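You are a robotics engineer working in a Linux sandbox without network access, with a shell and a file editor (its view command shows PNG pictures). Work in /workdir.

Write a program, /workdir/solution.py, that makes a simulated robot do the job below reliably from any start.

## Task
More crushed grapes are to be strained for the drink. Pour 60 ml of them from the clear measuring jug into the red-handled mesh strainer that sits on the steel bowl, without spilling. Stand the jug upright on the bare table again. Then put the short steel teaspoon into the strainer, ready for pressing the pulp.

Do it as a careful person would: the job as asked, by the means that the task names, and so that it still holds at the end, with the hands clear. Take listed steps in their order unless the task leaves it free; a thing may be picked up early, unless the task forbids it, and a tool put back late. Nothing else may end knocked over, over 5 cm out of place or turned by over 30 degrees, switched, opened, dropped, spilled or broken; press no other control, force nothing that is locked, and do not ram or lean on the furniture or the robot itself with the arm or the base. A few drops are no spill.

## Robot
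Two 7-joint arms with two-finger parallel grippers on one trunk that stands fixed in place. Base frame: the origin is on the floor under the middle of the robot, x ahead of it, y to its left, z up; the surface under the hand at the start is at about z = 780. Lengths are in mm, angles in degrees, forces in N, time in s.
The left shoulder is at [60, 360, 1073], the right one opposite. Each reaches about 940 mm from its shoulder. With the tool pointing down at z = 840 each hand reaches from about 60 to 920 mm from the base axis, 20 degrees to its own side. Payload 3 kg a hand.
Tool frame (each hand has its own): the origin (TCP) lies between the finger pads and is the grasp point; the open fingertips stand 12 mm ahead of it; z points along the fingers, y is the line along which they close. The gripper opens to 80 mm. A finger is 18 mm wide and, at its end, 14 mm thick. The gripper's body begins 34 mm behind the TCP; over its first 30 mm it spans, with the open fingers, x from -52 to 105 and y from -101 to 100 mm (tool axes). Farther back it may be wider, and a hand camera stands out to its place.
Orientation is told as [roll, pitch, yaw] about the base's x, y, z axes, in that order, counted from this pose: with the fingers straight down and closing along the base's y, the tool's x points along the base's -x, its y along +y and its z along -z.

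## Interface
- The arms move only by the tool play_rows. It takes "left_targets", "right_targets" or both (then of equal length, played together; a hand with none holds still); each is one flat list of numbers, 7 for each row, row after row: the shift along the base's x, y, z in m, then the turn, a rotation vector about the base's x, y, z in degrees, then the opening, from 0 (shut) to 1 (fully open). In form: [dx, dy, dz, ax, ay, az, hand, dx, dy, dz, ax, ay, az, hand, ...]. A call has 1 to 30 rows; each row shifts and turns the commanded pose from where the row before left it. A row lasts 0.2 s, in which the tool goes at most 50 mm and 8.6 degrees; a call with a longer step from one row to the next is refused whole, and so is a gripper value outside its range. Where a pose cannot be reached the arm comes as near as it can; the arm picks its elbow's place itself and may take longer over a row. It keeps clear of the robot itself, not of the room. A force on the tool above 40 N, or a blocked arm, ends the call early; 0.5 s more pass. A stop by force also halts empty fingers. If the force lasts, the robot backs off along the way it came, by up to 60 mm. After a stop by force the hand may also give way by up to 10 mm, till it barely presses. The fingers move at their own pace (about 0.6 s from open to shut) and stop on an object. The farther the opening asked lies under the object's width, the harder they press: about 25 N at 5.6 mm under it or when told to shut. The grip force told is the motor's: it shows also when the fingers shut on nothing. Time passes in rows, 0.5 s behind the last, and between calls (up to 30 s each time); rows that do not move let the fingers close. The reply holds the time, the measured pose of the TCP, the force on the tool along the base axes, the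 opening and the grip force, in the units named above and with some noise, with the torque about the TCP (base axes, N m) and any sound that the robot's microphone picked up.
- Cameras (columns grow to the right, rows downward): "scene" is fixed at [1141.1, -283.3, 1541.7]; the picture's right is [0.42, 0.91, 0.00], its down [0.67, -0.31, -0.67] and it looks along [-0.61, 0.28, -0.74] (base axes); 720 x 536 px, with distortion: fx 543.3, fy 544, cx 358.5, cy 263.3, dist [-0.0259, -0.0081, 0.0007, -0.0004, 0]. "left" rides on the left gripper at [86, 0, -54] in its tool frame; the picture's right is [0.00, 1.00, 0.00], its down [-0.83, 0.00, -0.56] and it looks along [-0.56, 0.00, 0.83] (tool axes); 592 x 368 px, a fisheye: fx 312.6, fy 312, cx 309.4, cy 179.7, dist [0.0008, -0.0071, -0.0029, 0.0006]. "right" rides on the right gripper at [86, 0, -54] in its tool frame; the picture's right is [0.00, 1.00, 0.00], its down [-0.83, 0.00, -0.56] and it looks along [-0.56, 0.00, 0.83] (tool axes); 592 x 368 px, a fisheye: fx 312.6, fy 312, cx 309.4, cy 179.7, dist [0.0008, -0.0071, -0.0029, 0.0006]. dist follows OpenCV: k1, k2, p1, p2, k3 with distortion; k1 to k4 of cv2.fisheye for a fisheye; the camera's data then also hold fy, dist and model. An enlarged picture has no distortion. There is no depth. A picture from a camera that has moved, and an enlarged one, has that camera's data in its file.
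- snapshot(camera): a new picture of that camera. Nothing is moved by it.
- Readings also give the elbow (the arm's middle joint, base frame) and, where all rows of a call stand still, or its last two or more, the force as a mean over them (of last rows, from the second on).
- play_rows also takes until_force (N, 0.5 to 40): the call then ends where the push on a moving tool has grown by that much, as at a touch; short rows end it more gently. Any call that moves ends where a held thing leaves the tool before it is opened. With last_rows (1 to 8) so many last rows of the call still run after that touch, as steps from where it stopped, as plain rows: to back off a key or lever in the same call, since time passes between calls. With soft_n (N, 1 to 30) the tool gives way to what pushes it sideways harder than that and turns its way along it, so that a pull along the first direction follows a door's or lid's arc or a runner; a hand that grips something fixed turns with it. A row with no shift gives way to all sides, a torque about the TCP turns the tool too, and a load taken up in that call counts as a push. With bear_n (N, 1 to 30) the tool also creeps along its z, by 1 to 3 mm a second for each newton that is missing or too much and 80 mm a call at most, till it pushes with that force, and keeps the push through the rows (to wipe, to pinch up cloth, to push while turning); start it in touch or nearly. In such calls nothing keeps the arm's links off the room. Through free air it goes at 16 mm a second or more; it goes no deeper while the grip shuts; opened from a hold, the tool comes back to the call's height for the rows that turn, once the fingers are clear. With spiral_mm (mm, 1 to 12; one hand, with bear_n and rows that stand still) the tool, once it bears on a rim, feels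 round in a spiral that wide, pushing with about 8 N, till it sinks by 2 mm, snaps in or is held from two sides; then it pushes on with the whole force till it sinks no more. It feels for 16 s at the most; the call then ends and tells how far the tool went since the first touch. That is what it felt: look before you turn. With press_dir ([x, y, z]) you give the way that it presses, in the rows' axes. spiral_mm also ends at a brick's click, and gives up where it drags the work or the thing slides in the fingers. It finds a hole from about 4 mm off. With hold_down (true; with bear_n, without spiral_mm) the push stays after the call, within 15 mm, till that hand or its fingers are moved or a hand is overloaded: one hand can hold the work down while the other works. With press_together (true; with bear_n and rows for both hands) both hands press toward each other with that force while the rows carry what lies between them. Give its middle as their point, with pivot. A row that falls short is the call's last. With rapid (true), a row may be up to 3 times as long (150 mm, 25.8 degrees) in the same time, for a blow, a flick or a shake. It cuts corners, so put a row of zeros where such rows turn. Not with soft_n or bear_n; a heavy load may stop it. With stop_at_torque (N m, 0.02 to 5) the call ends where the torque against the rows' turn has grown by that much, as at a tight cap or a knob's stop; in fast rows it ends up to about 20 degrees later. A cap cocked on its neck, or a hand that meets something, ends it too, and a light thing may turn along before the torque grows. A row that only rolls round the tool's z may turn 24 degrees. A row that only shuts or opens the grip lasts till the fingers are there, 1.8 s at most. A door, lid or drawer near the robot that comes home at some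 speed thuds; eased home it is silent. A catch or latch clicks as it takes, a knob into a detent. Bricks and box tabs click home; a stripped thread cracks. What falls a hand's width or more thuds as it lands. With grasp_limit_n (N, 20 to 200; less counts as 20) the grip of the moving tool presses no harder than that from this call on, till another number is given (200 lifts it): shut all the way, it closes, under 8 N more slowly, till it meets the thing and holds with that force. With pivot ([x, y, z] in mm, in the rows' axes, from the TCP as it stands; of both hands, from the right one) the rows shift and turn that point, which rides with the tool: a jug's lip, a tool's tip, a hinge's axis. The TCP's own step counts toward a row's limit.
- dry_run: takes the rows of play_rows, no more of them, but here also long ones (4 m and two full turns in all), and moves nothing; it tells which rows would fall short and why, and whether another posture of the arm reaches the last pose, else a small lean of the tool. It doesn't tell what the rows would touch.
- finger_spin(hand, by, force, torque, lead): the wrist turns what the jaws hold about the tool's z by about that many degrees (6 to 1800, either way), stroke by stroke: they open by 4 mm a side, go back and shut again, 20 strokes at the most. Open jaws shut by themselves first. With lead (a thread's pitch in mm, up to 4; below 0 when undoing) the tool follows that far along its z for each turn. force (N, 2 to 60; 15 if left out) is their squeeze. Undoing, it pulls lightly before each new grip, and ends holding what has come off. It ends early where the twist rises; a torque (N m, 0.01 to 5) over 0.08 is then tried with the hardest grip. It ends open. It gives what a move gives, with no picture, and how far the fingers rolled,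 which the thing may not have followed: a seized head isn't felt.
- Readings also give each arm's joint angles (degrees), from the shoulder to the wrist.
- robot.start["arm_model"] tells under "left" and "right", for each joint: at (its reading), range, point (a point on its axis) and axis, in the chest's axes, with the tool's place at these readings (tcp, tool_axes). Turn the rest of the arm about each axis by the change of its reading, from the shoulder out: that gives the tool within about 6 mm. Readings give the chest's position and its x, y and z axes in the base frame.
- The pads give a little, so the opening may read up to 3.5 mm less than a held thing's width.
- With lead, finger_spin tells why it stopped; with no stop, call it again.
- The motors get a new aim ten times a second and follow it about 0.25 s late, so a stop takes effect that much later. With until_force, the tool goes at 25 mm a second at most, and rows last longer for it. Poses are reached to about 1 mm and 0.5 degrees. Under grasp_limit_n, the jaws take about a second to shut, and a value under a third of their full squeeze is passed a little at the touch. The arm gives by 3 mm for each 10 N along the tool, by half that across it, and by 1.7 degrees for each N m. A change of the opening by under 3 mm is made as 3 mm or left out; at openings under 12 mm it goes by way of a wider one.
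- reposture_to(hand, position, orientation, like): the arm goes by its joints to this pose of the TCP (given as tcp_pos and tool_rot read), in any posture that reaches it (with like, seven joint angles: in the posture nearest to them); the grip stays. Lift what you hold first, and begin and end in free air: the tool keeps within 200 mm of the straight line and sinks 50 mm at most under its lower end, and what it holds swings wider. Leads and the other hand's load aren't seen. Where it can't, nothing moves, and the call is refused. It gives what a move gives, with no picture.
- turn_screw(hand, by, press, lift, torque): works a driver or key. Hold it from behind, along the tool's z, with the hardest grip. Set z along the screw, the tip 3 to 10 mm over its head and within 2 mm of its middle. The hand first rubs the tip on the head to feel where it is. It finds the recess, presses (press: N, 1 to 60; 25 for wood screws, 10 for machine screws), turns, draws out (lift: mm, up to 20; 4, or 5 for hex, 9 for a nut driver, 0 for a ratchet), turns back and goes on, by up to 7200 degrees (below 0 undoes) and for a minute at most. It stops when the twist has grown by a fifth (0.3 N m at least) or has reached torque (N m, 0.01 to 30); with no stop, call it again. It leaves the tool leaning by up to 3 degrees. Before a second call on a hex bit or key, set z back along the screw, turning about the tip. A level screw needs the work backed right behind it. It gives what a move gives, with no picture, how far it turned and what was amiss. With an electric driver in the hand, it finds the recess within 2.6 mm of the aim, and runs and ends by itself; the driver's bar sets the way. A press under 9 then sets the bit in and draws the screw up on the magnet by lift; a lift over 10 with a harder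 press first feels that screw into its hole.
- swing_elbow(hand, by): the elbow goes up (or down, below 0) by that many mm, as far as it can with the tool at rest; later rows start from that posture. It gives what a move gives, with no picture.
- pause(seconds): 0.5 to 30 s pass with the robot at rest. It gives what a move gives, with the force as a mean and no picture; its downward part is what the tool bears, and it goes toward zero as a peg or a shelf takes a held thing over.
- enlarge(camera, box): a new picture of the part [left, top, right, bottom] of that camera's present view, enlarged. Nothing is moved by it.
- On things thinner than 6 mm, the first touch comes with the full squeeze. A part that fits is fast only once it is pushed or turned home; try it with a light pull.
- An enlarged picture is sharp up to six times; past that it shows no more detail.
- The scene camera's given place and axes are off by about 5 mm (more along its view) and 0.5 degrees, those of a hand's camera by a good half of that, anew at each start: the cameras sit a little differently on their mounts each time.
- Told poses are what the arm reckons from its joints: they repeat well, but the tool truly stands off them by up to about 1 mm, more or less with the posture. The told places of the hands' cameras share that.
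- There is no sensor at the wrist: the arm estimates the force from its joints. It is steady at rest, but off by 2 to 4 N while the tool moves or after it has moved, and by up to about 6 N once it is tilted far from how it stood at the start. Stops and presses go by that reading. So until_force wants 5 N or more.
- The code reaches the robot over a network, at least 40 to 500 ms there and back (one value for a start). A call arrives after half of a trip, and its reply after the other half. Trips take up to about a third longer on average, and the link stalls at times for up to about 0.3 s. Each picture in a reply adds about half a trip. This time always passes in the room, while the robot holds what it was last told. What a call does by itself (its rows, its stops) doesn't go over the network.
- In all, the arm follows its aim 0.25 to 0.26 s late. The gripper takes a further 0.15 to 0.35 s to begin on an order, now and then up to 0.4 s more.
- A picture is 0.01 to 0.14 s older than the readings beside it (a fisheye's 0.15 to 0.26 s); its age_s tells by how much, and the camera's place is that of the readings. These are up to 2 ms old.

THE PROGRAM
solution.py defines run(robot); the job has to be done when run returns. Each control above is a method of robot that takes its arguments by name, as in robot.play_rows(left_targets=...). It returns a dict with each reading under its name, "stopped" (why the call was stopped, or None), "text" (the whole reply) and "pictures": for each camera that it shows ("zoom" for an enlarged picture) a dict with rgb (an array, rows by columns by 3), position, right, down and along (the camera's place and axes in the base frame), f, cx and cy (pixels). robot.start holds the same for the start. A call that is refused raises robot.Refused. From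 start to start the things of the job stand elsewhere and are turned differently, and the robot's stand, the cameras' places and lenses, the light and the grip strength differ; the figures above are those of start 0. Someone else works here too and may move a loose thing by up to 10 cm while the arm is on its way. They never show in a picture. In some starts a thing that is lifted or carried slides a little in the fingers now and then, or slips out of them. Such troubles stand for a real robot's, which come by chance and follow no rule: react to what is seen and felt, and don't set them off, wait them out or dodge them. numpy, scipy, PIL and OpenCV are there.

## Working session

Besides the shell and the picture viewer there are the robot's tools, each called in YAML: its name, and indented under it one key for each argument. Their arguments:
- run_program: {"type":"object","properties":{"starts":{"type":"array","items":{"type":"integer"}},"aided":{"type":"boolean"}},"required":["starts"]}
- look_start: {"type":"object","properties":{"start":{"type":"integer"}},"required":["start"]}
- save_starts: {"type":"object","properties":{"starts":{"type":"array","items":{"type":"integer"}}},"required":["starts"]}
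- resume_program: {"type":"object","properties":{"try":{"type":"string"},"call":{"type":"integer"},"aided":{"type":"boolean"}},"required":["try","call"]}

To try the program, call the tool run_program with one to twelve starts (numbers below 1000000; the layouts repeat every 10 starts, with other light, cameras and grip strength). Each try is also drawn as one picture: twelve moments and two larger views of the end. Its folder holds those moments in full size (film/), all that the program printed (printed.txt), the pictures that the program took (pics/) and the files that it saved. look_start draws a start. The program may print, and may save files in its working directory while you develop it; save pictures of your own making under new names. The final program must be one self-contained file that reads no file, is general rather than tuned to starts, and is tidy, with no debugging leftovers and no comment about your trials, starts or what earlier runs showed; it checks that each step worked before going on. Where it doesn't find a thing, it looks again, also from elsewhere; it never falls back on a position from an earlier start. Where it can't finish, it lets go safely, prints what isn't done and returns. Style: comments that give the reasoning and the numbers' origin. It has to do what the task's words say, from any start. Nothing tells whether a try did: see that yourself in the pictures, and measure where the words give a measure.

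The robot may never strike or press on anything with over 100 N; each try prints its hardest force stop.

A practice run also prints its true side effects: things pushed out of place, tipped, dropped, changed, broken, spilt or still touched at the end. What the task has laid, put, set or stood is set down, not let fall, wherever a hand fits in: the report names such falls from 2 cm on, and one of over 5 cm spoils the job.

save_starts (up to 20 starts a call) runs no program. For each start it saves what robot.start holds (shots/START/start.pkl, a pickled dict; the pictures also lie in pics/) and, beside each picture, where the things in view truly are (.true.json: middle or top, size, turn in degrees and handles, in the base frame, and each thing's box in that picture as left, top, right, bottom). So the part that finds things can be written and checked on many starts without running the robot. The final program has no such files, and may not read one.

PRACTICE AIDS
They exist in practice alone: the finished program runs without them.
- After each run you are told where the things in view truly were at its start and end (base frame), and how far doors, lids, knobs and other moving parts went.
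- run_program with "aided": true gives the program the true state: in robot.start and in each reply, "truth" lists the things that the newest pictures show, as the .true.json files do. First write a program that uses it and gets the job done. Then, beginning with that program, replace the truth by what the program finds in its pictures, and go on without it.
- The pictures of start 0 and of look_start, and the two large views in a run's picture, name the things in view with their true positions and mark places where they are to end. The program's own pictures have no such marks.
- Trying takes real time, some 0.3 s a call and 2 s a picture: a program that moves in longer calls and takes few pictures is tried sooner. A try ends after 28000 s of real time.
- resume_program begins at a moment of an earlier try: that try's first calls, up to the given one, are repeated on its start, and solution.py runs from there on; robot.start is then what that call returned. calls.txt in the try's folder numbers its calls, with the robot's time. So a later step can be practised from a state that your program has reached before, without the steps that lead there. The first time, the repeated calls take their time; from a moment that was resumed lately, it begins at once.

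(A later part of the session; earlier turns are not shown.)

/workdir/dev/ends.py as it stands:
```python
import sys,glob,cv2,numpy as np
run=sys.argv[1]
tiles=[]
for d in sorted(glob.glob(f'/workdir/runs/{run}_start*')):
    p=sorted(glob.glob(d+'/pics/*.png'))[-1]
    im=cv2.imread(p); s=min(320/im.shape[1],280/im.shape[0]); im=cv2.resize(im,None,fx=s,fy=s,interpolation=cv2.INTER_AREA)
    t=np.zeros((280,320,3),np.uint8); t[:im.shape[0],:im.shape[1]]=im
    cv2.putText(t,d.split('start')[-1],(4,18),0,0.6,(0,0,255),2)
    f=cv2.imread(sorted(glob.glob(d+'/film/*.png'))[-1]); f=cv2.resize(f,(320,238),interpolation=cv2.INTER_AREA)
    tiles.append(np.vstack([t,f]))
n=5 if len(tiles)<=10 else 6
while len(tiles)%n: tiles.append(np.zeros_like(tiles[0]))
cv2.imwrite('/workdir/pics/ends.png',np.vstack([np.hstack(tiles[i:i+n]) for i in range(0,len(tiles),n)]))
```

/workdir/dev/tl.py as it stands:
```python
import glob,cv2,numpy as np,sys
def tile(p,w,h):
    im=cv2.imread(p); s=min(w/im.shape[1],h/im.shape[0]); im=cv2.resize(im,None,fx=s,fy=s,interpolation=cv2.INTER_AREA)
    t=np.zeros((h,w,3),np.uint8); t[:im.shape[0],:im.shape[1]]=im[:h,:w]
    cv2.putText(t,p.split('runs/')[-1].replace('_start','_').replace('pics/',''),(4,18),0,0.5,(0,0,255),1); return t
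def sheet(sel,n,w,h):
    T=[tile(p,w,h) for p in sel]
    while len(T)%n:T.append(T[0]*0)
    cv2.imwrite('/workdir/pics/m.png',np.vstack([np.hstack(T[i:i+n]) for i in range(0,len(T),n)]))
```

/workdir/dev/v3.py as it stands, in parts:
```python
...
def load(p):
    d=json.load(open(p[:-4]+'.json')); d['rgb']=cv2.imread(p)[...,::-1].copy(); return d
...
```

run_program:
  starts: [4310,5721,6832,7943,8154,9265,10376,21487,32598,43609,54711,65828]
  aided: false

```text
start 4310: the program ran to its end; ended at 202 s after 121 calls; force stops 0; side effects: none; picture: runs/036_start4310/film.png
truly, at the start (base frame, mm): measuring jug middle [516.0, 4.0, 852.0], turned -24.0 degrees; mesh strainer middle [793.0, 21.0, 830.0], turned -112.0 degrees; dark wooden table top [870.0, 0.0, 780.0], turned -90.0 degrees; teaspoon middle [565.0, -220.0, 784.0], turned 12.0 degrees; black grape middle [724.0, 340.0, 791.0], turned -83.0 degrees; black grape middle [715.0, 364.0, 790.0], turned -174.0 degrees; black grape middle [756.0, 336.0, 791.0], turned 39.0 degrees; black grape middle [710.0, 391.0, 791.0], turned 67.0 degrees; ice cube middle [714.0, -338.0, 792.0], turned -104.0 degrees; black grape middle [757.0, 369.0, 791.0], turned 119.0 degrees; ice cube middle [703.0, -367.0, 792.0], turned 148.0 degrees; grape dish middle [760.0, 375.0, 798.0], turned -90.0 degrees; black grape middle [794.0, 331.0, 791.0], turned -145.0 degrees; black grape middle [786.0, 353.0, 790.0], turned -62.0 degrees; black grape middle [728.0, 407.0, 790.0], turned 144.0 degrees; ice cube middle [740.0, -317.0, 792.0], turned 102.0 degrees
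truly, at the end (base frame, mm): measuring jug middle [522.0, 2.0, 852.0], turned -27.0 degrees; mesh strainer middle [792.0, 21.0, 830.0], turned -112.0 degrees; teaspoon middle [807.0, -20.0, 842.0], turned -155.0 degrees
truly, parts that move: right table drawer slides from 0 (shut) to 320 (open) mm: 0 at the start, 0 to 0 on the way, 0 at the end; left table drawer slides from 0 (shut) to 320 (open) mm: 0 at the start, 0 to 0 on the way, 0 at the end
Poured 57 ml.
Done.

start 5721: the program ran to its end; ended at 260 s after 157 calls; force stops 0; side effects: none; picture: runs/036_start5721/film.png
truly, at the start (base frame, mm): measuring jug middle [510.0, 398.0, 852.0], turned 161.0 degrees; mesh strainer middle [793.0, 121.0, 830.0], turned -112.0 degrees; dark wooden table top [870.0, 100.0, 780.0], turned -90.0 degrees; teaspoon middle [436.0, -189.0, 784.0], turned -92.0 degrees; black grape middle [724.0, 440.0, 791.0], turned -83.0 degrees; black grape middle [715.0, 464.0, 790.0], turned -174.0 degrees; black grape middle [756.0, 436.0, 791.0], turned 39.0 degrees; black grape middle [710.0, 491.0, 791.0], turned 67.0 degrees; black grape middle [757.0, 469.0, 791.0], turned 119.0 degrees; grape dish middle [760.0, 475.0, 798.0], turned -90.0 degrees; black grape middle [794.0, 431.0, 791.0], turned -145.0 degrees; black grape middle [728.0, 507.0, 790.0], turned 144.0 degrees; black grape middle [786.0, 453.0, 790.0], turned -62.0 degrees; black grape middle [755.0, 495.0, 790.0], turned -19.0 degrees; black grape middle [780.0, 481.0, 791.0], turned -44.0 degrees; black grape middle [750.0, 522.0, 790.0], turned 12.0 degrees
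truly, at the end (base frame, mm): measuring jug middle [499.0, 395.0, 852.0], turned 159.0 degrees; mesh strainer middle [792.0, 121.0, 830.0], turned -112.0 degrees; teaspoon middle [814.0, 93.0, 841.0], turned -168.0 degrees
truly, parts that move: kitchen scale tare button slides from 0 (shut) to 2 (open) mm: -0 at the start, -0 to -0 on the way, -0 at the end; left table drawer slides from 0 (shut) to 320 (open) mm: 0 at the start, 0 to 0 on the way, 0 at the end; right table drawer slides from 0 (shut) to 320 (open) mm: 0 at the start, 0 to 0 on the way, 0 at the end
Poured 59 ml.
Setback: the teaspoon is not in the fingers.
Done.

start 6832: the program ran to its end; ended at 292 s after 153 calls; force stops 0; side effects: none; picture: runs/036_start6832/film.png
truly, at the start (base frame, mm): measuring jug middle [473.0, 144.0, 852.0], turned -142.0 degrees; mesh strainer middle [743.0, 71.0, 830.0], turned -112.0 degrees; teaspoon middle [384.0, -347.0, 784.0], turned -109.0 degrees; ice cube middle [664.0, -289.0, 792.0], turned -104.0 degrees; ice cube middle [653.0, -317.0, 792.0], turned 148.0 degrees; ice cube middle [690.0, -267.0, 792.0], turned 102.0 degrees; ice cube middle [666.0, -352.0, 792.0], turned 147.0 degrees; ice dish middle [695.0, -315.0, 798.0], turned -90.0 degrees; ice cube middle [706.0, -296.0, 792.0], turned 146.0 degrees; ice cube middle [695.0, -328.0, 792.0], turned 132.0 degrees; ice cube middle [701.0, -361.0, 792.0], turned -140.0 degrees; ice cube middle [740.0, -301.0, 792.0], turned 3.0 degrees; ice cube middle [733.0, -340.0, 792.0], turned -3.0 degrees; ribbed glass middle [840.0, -285.0, 838.0], turned -90.0 degrees; lemon half middle [675.0, -495.0, 813.0], turned -90.0 degrees; ribbed glass middle [850.0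, -380.0, 838.0], turned -73.0 degrees
truly, at the end (base frame, mm): measuring jug middle [470.0, 149.0, 852.0], turned -142.0 degrees; mesh strainer middle [742.0, 71.0, 830.0], turned -112.0 degrees; teaspoon middle [759.0, 40.0, 841.0], turned -165.0 degrees; ribbed glass middle [550.0, 770.0, 1388.0], turned -90.0 degrees
truly, parts that move: left table drawer slides from 0 (shut) to 320 (open) mm: 0 at the start, 0 to 0 on the way, 0 at the end; right table drawer slides from 0 (shut) to 320 (open) mm: 0 at the start, 0 to 0 on the way, 0 at the end
Poured 61 ml.
Setback: the right hand did not get to its place (stopped in row 5 (right hand): the held thing left the tool; the commanded pose is now the measured one).
Done.

start 7943: the program ran to its end; ended at 208 s after 127 calls; force stops 0; side effects: none; picture: runs/036_start7943/film.png
truly, at the start (base frame, mm): measuring jug middle [486.0, 443.0, 852.0], turned 144.0 degrees; mesh strainer middle [743.0, 121.0, 830.0], turned -112.0 degrees; dark wooden table top [820.0, 100.0, 780.0], turned -90.0 degrees; teaspoon middle [461.0, -33.0, 784.0], turned -88.0 degrees; black grape middle [674.0, 440.0, 791.0], turned -83.0 degrees; black grape middle [665.0, 464.0, 790.0], turned -174.0 degrees; black grape middle [660.0, 491.0, 791.0], turned 67.0 degrees; ice cube middle [690.0, -217.0, 792.0], turned 102.0 degrees; ice cube middle [664.0, -239.0, 792.0], turned -104.0 degrees; black grape middle [706.0, 435.0, 791.0], turned 39.0 degrees; black grape middle [678.0, 507.0, 790.0], turned 144.0 degrees; ice cube middle [653.0, -267.0, 792.0], turned 148.0 degrees; ice cube middle [706.0, -246.0, 792.0], turned 146.0 degrees; black grape middle [707.0, 468.0, 791.0], turned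 119.0 degrees; ice dish middle [695.0, -265.0, 798.0], turned -90.0 degrees; grape dish middle [710.0, 475.0, 798.0], turned -90.0 degrees
truly, at the end (base frame, mm): measuring jug middle [487.0, 443.0, 852.0], turned 144.0 degrees; mesh strainer middle [742.0, 121.0, 830.0], turned -112.0 degrees; teaspoon middle [766.0, 91.0, 841.0], turned -169.0 degrees
truly, parts that move: kitchen scale tare button slides from 0 (shut) to 2 (open) mm: -0 at the start, -0 to -0 on the way, -0 at the end; left table drawer slides from 0 (shut) to 320 (open) mm: 0 at the start, 0 to 0 on the way, 0 at the end; right table drawer slides from 0 (shut) to 320 (open) mm: 0 at the start, 0 to 0 on the way, 0 at the end
Poured 59 ml.
Done.

start 8154: the program ran to its end; ended at 212 s after 120 calls; force stops 0; side effects: none; picture: runs/036_start8154/film.png
truly, at the start (base frame, mm): measuring jug middle [466.0, 187.0, 852.0], turned -101.0 degrees; mesh strainer middle [743.0, 71.0, 830.0], turned -112.0 degrees; dark wooden table top [820.0, 50.0, 780.0], turned -90.0 degrees; teaspoon middle [462.0, -296.0, 784.0], turned 176.0 degrees; ice cube middle [653.0, -317.0, 792.0], turned 148.0 degrees; ice cube middle [664.0, -289.0, 792.0], turned -104.0 degrees; black grape middle [674.0, 390.0, 791.0], turned -83.0 degrees; ice cube middle [666.0, -352.0, 792.0], turned 147.0 degrees; ice cube middle [690.0, -267.0, 792.0], turned 102.0 degrees; ice dish middle [695.0, -315.0, 798.0], turned -90.0 degrees; ice cube middle [695.0, -328.0, 792.0], turned 132.0 degrees; ice cube middle [706.0, -296.0, 792.0], turned 146.0 degrees; black grape middle [706.0, 385.0, 791.0], turned 39.0 degrees; black grape middle [665.0, 414.0, 790.0], turned -174.0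 degrees; ice cube middle [701.0, -361.0, 792.0], turned -140.0 degrees; ice cube middle [740.0, -301.0, 792.0], turned 3.0 degrees
truly, at the end (base frame, mm): measuring jug middle [466.0, 187.0, 852.0], turned -101.0 degrees; mesh strainer middle [742.0, 71.0, 830.0], turned -112.0 degrees; teaspoon middle [763.0, 44.0, 841.0], turned -166.0 degrees
truly, parts that move: left table drawer slides from 0 (shut) to 320 (open) mm: 0 at the start, 0 to 0 on the way, 0 at the end; right table drawer slides from 0 (shut) to 320 (open) mm: 0 at the start, 0 to 0 on the way, 0 at the end
Poured 59 ml.
Done.

start 9265: the program ran to its end; ended at 227 s after 122 calls; force stops 0; side effects: none; picture: runs/036_start9265/film.png
truly, at the start (base frame, mm): measuring jug middle [486.0, 173.0, 852.0], turned 11.0 degrees; mesh strainer middle [743.0, 71.0, 830.0], turned -112.0 degrees; teaspoon middle [512.0, -159.0, 784.0], turned -9.0 degrees; ice cube middle [664.0, -289.0, 792.0], turned -104.0 degrees; ice cube middle [653.0, -317.0, 792.0], turned 148.0 degrees; black grape middle [674.0, 390.0, 791.0], turned -83.0 degrees; ice cube middle [690.0, -267.0, 792.0], turned 102.0 degrees; ice cube middle [666.0, -352.0, 792.0], turned 147.0 degrees; black grape middle [665.0, 414.0, 790.0], turned -174.0 degrees; ice dish middle [695.0, -315.0, 798.0], turned -90.0 degrees; ice cube middle [706.0, -296.0, 792.0], turned 146.0 degrees; ice cube middle [695.0, -328.0, 792.0], turned 132.0 degrees; black grape middle [706.0, 385.0, 791.0], turned 39.0 degrees; black grape middle [660.0, 441.0, 791.0], turned 67.0 degrees; ice cube middle [701.0, -361.0, 792.0], turned -140.0 degrees; black grape middle [707.0, 418.0, 791.0], turned 119.0 degrees
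truly, at the end (base frame, mm): measuring jug middle [487.0, 170.0, 852.0], turned 12.0 degrees; mesh strainer middle [742.0, 71.0, 830.0], turned -112.0 degrees; teaspoon middle [763.0, 44.0, 841.0], turned -165.0 degrees
truly, parts that move: left table drawer slides from 0 (shut) to 320 (open) mm: 0 at the start, 0 to 0 on the way, 0 at the end; right table drawer slides from 0 (shut) to 320 (open) mm: 0 at the start, 0 to 0 on the way, 0 at the end
Poured 60 ml.
Done.

start 10376: the program ran to its end; ended at 206 s after 125 calls; force stops 0; side effects: none; picture: runs/036_start10376/film.png
truly, at the start (base frame, mm): measuring jug middle [386.0, 79.0, 852.0], turned 73.0 degrees; mesh strainer middle [693.0, 71.0, 830.0], turned -112.0 degrees; dark wooden table top [770.0, 50.0, 780.0], turned -90.0 degrees; teaspoon middle [493.0, -186.0, 784.0], turned -174.0 degrees; ice cube middle [640.0, -267.0, 792.0], turned 102.0 degrees; ice cube middle [614.0, -289.0, 792.0], turned -104.0 degrees; ice cube middle [656.0, -296.0, 792.0], turned 146.0 degrees; ice cube middle [603.0, -317.0, 792.0], turned 148.0 degrees; ice dish middle [645.0, -315.0, 798.0], turned -90.0 degrees; ice cube middle [645.0, -328.0, 792.0], turned 132.0 degrees; ice cube middle [690.0, -301.0, 792.0], turned 3.0 degrees; ribbed glass middle [790.0, -285.0, 838.0], turned -90.0 degrees; ice cube middle [616.0, -352.0, 792.0], turned 147.0 degrees; ice cube middle [683.0, -340.0, 792.0], turned -3.0 degrees; ice cube middle [651.0, -361.0, 792.0], turned -140.0 degrees; ribbed glass middle [800.0, -380.0, 838.0], turned -73.0 degrees
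truly, at the end (base frame, mm): measuring jug middle [388.0, 78.0, 852.0], turned 74.0 degrees; mesh strainer middle [692.0, 71.0, 830.0], turned -112.0 degrees; teaspoon middle [715.0, 44.0, 841.0], turned -163.0 degrees; honey jar middle [620.0, 770.0, 1378.0], turned 0.0 degrees
Poured 61 ml.
Done.

start 21487: the program ran to its end; ended at 209 s after 134 calls; force stops 0; side effects: none; picture: runs/036_start21487/film.png
truly, at the start (base frame, mm): measuring jug middle [398.0, 407.0, 852.0], turned 153.0 degrees; mesh strainer middle [693.0, 71.0, 830.0], turned -112.0 degrees; dark wooden table top [770.0, 50.0, 780.0], turned -90.0 degrees; teaspoon middle [423.0, -240.0, 784.0], turned 103.0 degrees; ice cube middle [614.0, -289.0, 792.0], turned -104.0 degrees; ice cube middle [603.0, -317.0, 792.0], turned 148.0 degrees; ice cube middle [640.0, -267.0, 792.0], turned 102.0 degrees; ice cube middle [656.0, -296.0, 792.0], turned 146.0 degrees; ice dish middle [645.0, -315.0, 798.0], turned -90.0 degrees; ice cube middle [616.0, -352.0, 792.0], turned 147.0 degrees; ice cube middle [645.0, -328.0, 792.0], turned 132.0 degrees; ice cube middle [690.0, -301.0, 792.0], turned 3.0 degrees; ice cube middle [651.0, -361.0, 792.0], turned -140.0 degrees; ice cube middle [683.0, -340.0, 792.0], turned -3.0 degrees; black grape middle [624.0, 390.0, 791.0], turned -83.0 degrees; black grape middle [615.0, 414.0, 790.0], turned -174.0 degrees
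truly, at the end (base frame, mm): measuring jug middle [395.0, 408.0, 852.0], turned 151.0 degrees; mesh strainer middle [692.0, 71.0, 830.0], turned -112.0 degrees; teaspoon middle [717.0, 42.0, 841.0], turned -164.0 degrees; honey jar middle [620.0, 770.0, 1378.0], turned 0.0 degrees
truly, parts that move: kitchen scale tare button slides from 0 (shut) to 2 (open) mm: -0 at the start, -0 to -0 on the way, -0 at the end
Poured 60 ml.
Done.

start 32598: the program ran to its end; ended at 243 s after 143 calls; force stops 0; side effects: none; picture: runs/036_start32598/film.png
truly, at the start (base frame, mm): measuring jug middle [411.0, 384.0, 852.0], turned -52.0 degrees; mesh strainer middle [693.0, 71.0, 830.0], turned -112.0 degrees; teaspoon middle [498.0, 149.0, 784.0], turned 75.0 degrees; black grape middle [615.0, 414.0, 790.0], turned -174.0 degrees; black grape middle [610.0, 441.0, 791.0], turned 67.0 degrees; black grape middle [624.0, 390.0, 791.0], turned -83.0 degrees; black grape middle [628.0, 457.0, 790.0], turned 144.0 degrees; black grape middle [656.0, 386.0, 791.0], turned 39.0 degrees; black grape middle [657.0, 419.0, 791.0], turned 119.0 degrees; grape dish middle [660.0, 425.0, 798.0], turned -90.0 degrees; black grape middle [655.0, 445.0, 790.0], turned -19.0 degrees; black grape middle [650.0, 472.0, 790.0], turned 12.0 degrees; black grape middle [680.0, 431.0, 791.0], turned -44.0 degrees; black grape middle [686.0, 403.0, 790.0], turned -62.0 degrees; black grape middle [694.0, 381.0, 791.0], turned -145.0 degrees; black grape middle [682.0, 467.0, 791.0], turned -5.0 degrees
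truly, at the end (base frame, mm): measuring jug middle [422.0, 391.0, 852.0], turned -14.0 degrees; mesh strainer middle [692.0, 71.0, 830.0], turned -112.0 degrees; teaspoon middle [717.0, 42.0, 841.0], turned -175.0 degrees
truly, parts that move: kitchen scale tare button slides from 0 (shut) to 2 (open) mm: -0 at the start, -0 to -0 on the way, -0 at the end
Poured 59 ml.
Done.

start 43609: the program ran to its end; ended at 249 s after 163 calls; force stops 0; side effects: none; picture: runs/036_start43609/film.png
truly, at the start (base frame, mm): measuring jug middle [452.0, 318.0, 852.0], turned 50.0 degrees; mesh strainer middle [743.0, 71.0, 830.0], turned -112.0 degrees; dark wooden table top [820.0, 50.0, 780.0], turned -90.0 degrees; teaspoon middle [450.0, -279.0, 784.0], turned 167.0 degrees; black grape middle [674.0, 390.0, 791.0], turned -83.0 degrees; black grape middle [665.0, 414.0, 790.0], turned -174.0 degrees; black grape middle [706.0, 385.0, 791.0], turned 39.0 degrees; black grape middle [660.0, 441.0, 791.0], turned 67.0 degrees; black grape middle [707.0, 418.0, 791.0], turned 119.0 degrees; grape dish middle [710.0, 425.0, 798.0], turned -90.0 degrees; ice cube middle [690.0, -267.0, 792.0], turned 102.0 degrees; black grape middle [744.0, 381.0, 791.0], turned -145.0 degrees; ice cube middle [664.0, -289.0, 792.0], turned -104.0 degrees; black grape middle [736.0, 403.0, 790.0], turned -62.0 degrees; black grape middle [678.0, 457.0, 790.0], turned 144.0 degrees; ice cube middle [706.0, -296.0, 792.0], turned 146.0 degrees
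truly, at the end (base frame, mm): measuring jug middle [454.0, 321.0, 852.0], turned 48.0 degrees; mesh strainer middle [742.0, 71.0, 830.0], turned -112.0 degrees; teaspoon middle [768.0, 43.0, 841.0], turned -167.0 degrees
truly, parts that move: left table drawer slides from 0 (shut) to 320 (open) mm: 0 at the start, 0 to 0 on the way, 0 at the end; right table drawer slides from 0 (shut) to 320 (open) mm: 0 at the start, 0 to 0 on the way, 0 at the end
Poured 59 ml.
Setback: the right hand did not get to its place (stopped in row 5 (right hand): the held thing left the tool; the commanded pose is now the measured one).
Done.

start 54711: the program ran to its end; ended at 210 s after 128 calls; force stops 0; side effects: none; picture: runs/036_start54711/film.png
truly, at the start (base frame, mm): measuring jug middle [510.0, 398.0, 852.0], turned 161.0 degrees; mesh strainer middle [793.0, 121.0, 830.0], turned -112.0 degrees; dark wooden table top [870.0, 100.0, 780.0], turned -90.0 degrees; teaspoon middle [436.0, -189.0, 784.0], turned -92.0 degrees; ice cube middle [714.0, -238.0, 792.0], turned -104.0 degrees; ice cube middle [703.0, -267.0, 792.0], turned 148.0 degrees; ice cube middle [740.0, -217.0, 792.0], turned 102.0 degrees; ice cube middle [756.0, -246.0, 792.0], turned 146.0 degrees; ice dish middle [745.0, -265.0, 798.0], turned -90.0 degrees; ice cube middle [716.0, -302.0, 792.0], turned 147.0 degrees; ice cube middle [745.0, -278.0, 792.0], turned 132.0 degrees; ice cube middle [790.0, -251.0, 792.0], turned 3.0 degrees; ice cube middle [751.0, -311.0, 792.0], turned -140.0 degrees; ice cube middle [783.0, -290.0, 792.0], turned -3.0 degrees
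truly, at the end (base frame, mm): measuring jug middle [509.0, 402.0, 852.0], turned 161.0 degrees; mesh strainer middle [792.0, 121.0, 830.0], turned -112.0 degrees; teaspoon middle [815.0, 92.0, 841.0], turned -170.0 degrees
truly, parts that move: kitchen scale tare button slides from 0 (shut) to 2 (open) mm: -0 at the start, -0 to -0 on the way, -0 at the end; left table drawer slides from 0 (shut) to 320 (open) mm: 0 at the start, 0 to 0 on the way, 0 at the end; right table drawer slides from 0 (shut) to 320 (open) mm: 0 at the start, 0 to 0 on the way, 0 at the end
Poured 58 ml.
Done.

start 65828: the program ran to its end; ended at 235 s after 146 calls; force stops 0; side effects: none; picture: runs/036_start65828/film.png
truly, at the start (base frame, mm): measuring jug middle [411.0, 384.0, 852.0], turned -52.0 degrees; mesh strainer middle [693.0, 71.0, 830.0], turned -112.0 degrees; teaspoon middle [498.0, 149.0, 784.0], turned 75.0 degrees; ice cube middle [640.0, -267.0, 792.0], turned 102.0 degrees; ice cube middle [614.0, -288.0, 792.0], turned -104.0 degrees; black grape middle [615.0, 414.0, 790.0], turned -174.0 degrees; black grape middle [610.0, 441.0, 791.0], turned 67.0 degrees; black grape middle [624.0, 390.0, 791.0], turned -83.0 degrees; ice cube middle [603.0, -317.0, 792.0], turned 148.0 degrees; ice cube middle [656.0, -296.0, 792.0], turned 146.0 degrees; black grape middle [628.0, 457.0, 790.0], turned 144.0 degrees; ice dish middle [645.0, -315.0, 798.0], turned -90.0 degrees; black grape middle [656.0, 386.0, 791.0], turned 39.0 degrees; steel bowl middle [745.0, 48.0, 812.0], turned -90.0 degrees; ice cube middle [690.0, -301.0, 792.0], turned 3.0 degrees; black grape middle [657.0, 419.0, 791.0], turned 119.0 degrees
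truly, at the end (base frame, mm): measuring jug middle [418.0, 395.0, 852.0], turned -15.0 degrees; mesh strainer middle [692.0, 71.0, 830.0], turned -113.0 degrees; teaspoon middle [710.0, 44.0, 841.0], turned -175.0 degrees
truly, parts that move: kitchen scale tare button slides from 0 (shut) to 2 (open) mm: -0 at the start, -0 to -0 on the way, -0 at the end
Poured 58 ml.
Done.
```

```bash
cd /workdir && cmp solution.py dev/final_v2.py && cmp solution.py runs/036_start65828/solution.py && echo same && python dev/ends.py 036 && for d in runs/036_*; do echo "$d: $(tr '\n' ' ' < $d/printed.txt | cut -c1-200)"; done
```

```text
same
runs/036_start10376: Poured 61 ml. Done. 
runs/036_start21487: Poured 60 ml. Done. 
runs/036_start32598: Poured 59 ml. Done. 
runs/036_start4310: Poured 57 ml. Done. 
runs/036_start43609: Poured 59 ml. Setback: the right hand did not get to its place (stopped in row 5 (right hand): the held thing left the tool; the commanded pose is now the measured one). Done. 
runs/036_start54711: Poured 58 ml. Done. 
runs/036_start5721: Poured 59 ml. Setback: the teaspoon is not in the fingers. Done. 
runs/036_start65828: Poured 58 ml. Done. 
runs/036_start6832: Poured 61 ml. Setback: the right hand did not get to its place (stopped in row 5 (right hand): the held thing left the tool; the commanded pose is now the measured one). Done. 
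runs/036_start7943: Poured 59 ml. Done. 
runs/036_start8154: Poured 59 ml. Done. 
runs/036_start9265: Poured 60 ml. Done. 
```

View /workdir/pics/ends.png

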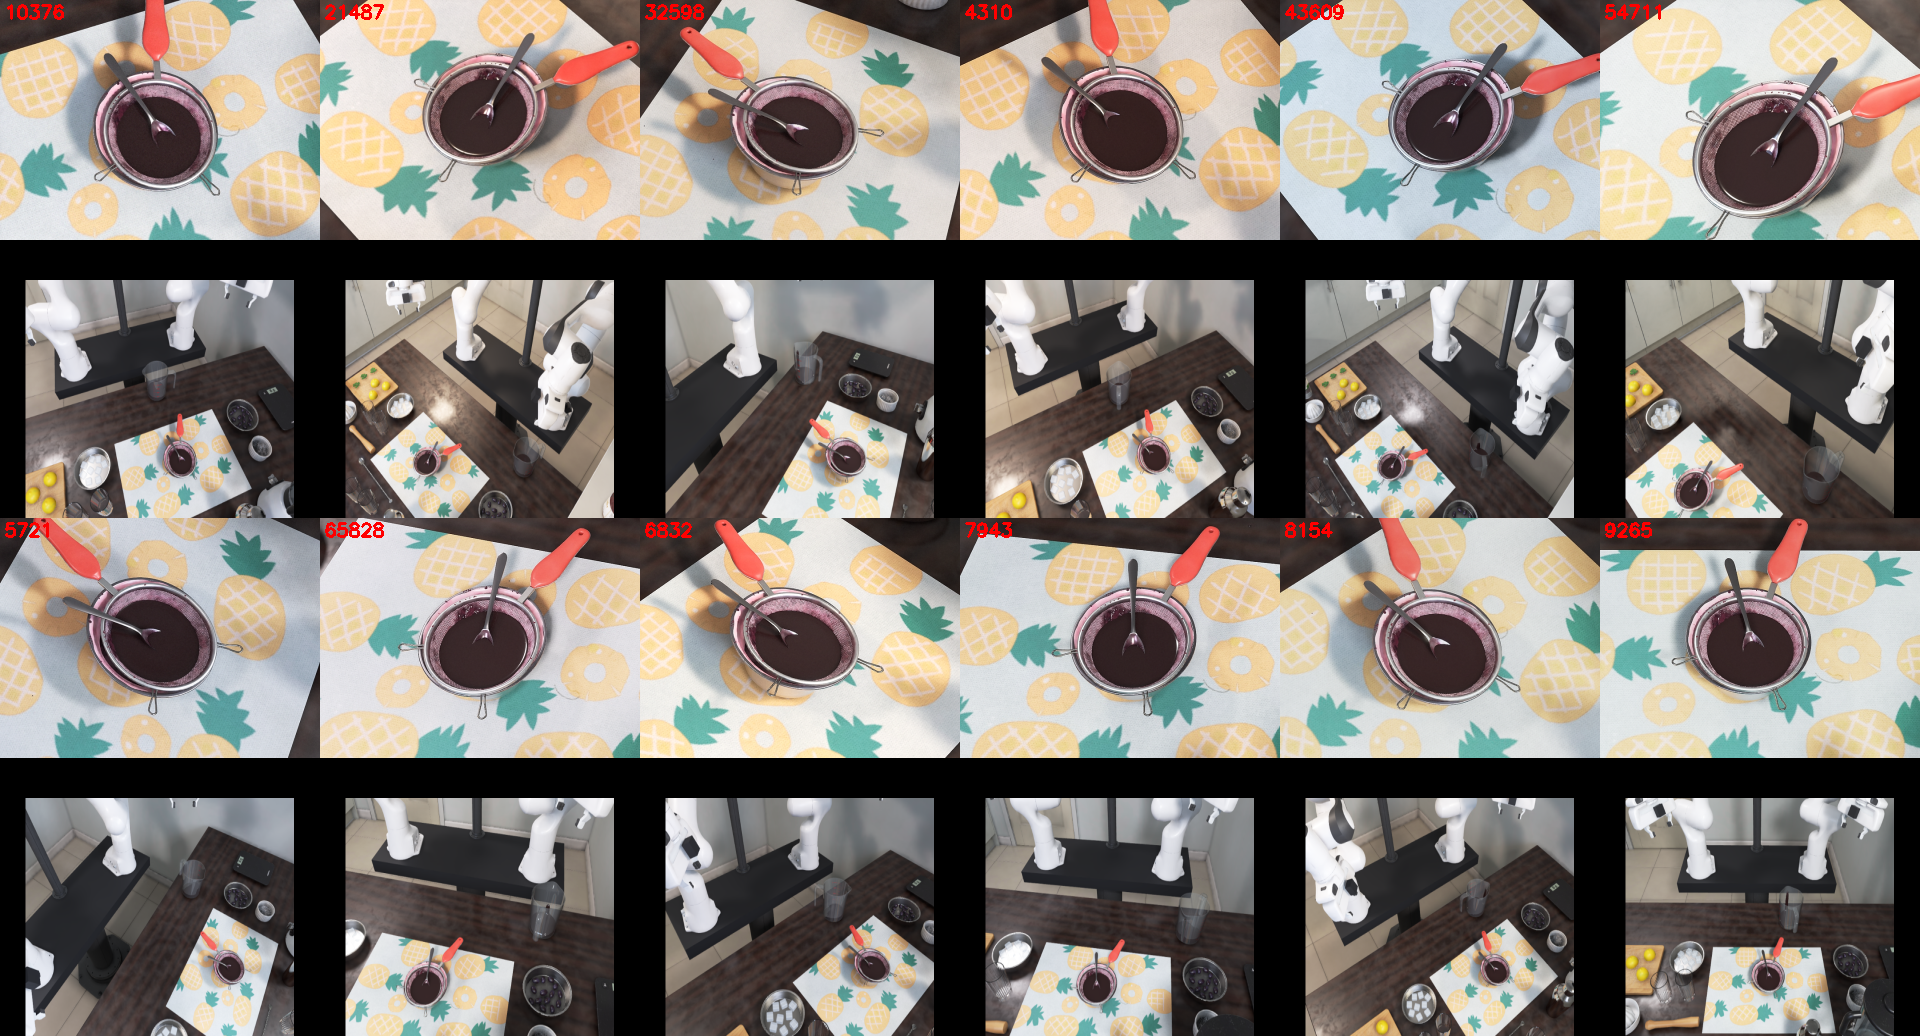

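```bash
cd /workdir && python - <<'E'
import sys,json; sys.path.insert(0,'/workdir/dev')
from tl import *
sel=[]
for s in (5721,6832,43609):
    P=sorted(glob.glob(f'/workdir/runs/036_start{s}/pics/*.png'))[-18:]
    info=[(p,np.round(json.load(open(p[:-4]+'.json'))['position']).astype(int).tolist()) for p in P]
    print(s,[(p.split('/')[-1][:-4],q[2]) for p,q in info])
    low=[i for i,(p,q) in enumerate(info) if p.endswith('right.png') and q[2]<1000]
    sv=[i for i,(p,q) in enumerate(info) if p.endswith('right.png') and q[2]>1100]
    sel+=[P[low[0]],P[sv[-1]],P[low[-2]],P[low[-1]]]
sheet(sel,4,420,262)
E
python -m pyflakes solution.py 2>&1 | head; grep -n -i "start [0-9]\|trial run\|layout\|earlier run\|practice\|debug" solution.py
```

```text
5721 [('111_left', 1026), ('114_left', 979), ('118_left', 978), ('127_zoom', 1223), ('128_zoom', 1222), ('133_zoom', 1006), ('135_left', 906), ('149_zoom', 1764), ('152_zoom', 1078), ('156_left', 1254), ('157_right', 1256), ('158_scene', 1764), ('159_zoom', 1255), ('163_zoom', 1006), ('166_left', 906), ('174_left', 921), ('175_zoom', 1224), ('183_zoom', 1764)]
python3.13: No module named pyflakesTraceback (most recent call last):
  File "<stdin>", line 10, in <module>
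IndexError: list index out of range
```

View /workdir/pics/m.png

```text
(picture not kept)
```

```bash
cd /workdir && python - <<'E'
import sys,json; sys.path.insert(0,'/workdir/dev')
from tl import *
sel=[]
for s in (5721,6832,43609):
    P=sorted(glob.glob(f'/workdir/runs/036_start{s}/pics/*.png'))[-16:]
    z=[json.load(open(p[:-4]+'.json'))['position'][2] for p in P]
    low=[i for i,p in enumerate(P) if 'zoom' not in p and z[i]<960]
    sc=[i for i,p in enumerate(P) if p.endswith('scene.png')]
    sel+=[P[low[0]],P[sc[-1]+1],P[low[-2]],P[low[-1]]]
sheet(sel,4,420,262)
E
cmp solution.py runs/036_start5721/solution.py && echo 'solution.py is the file that was run'
```

```text
solution.py is the file that was run
```

View /workdir/pics/m.png

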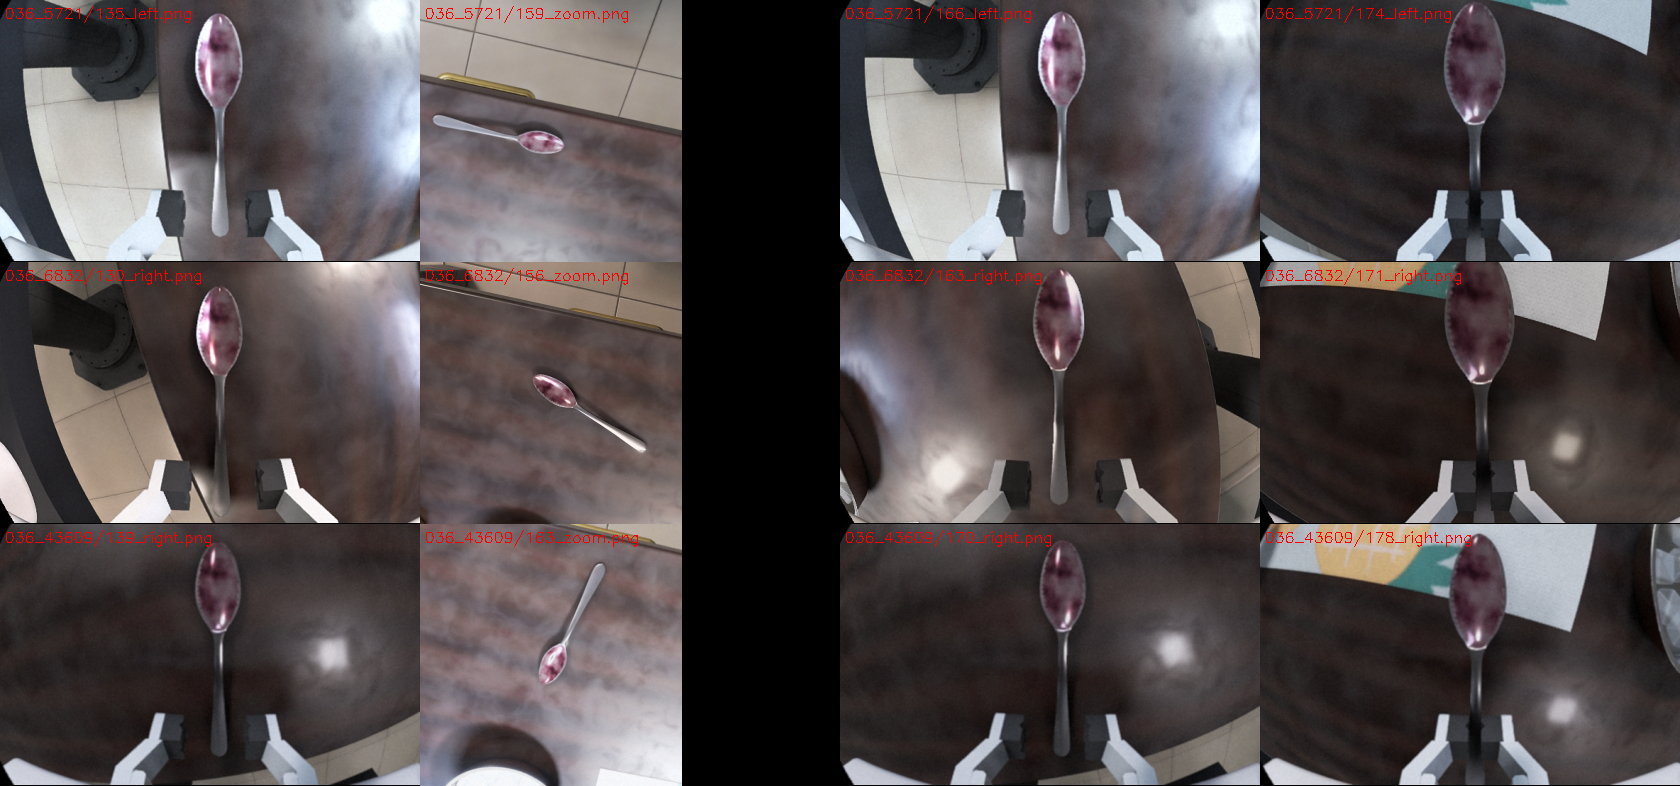

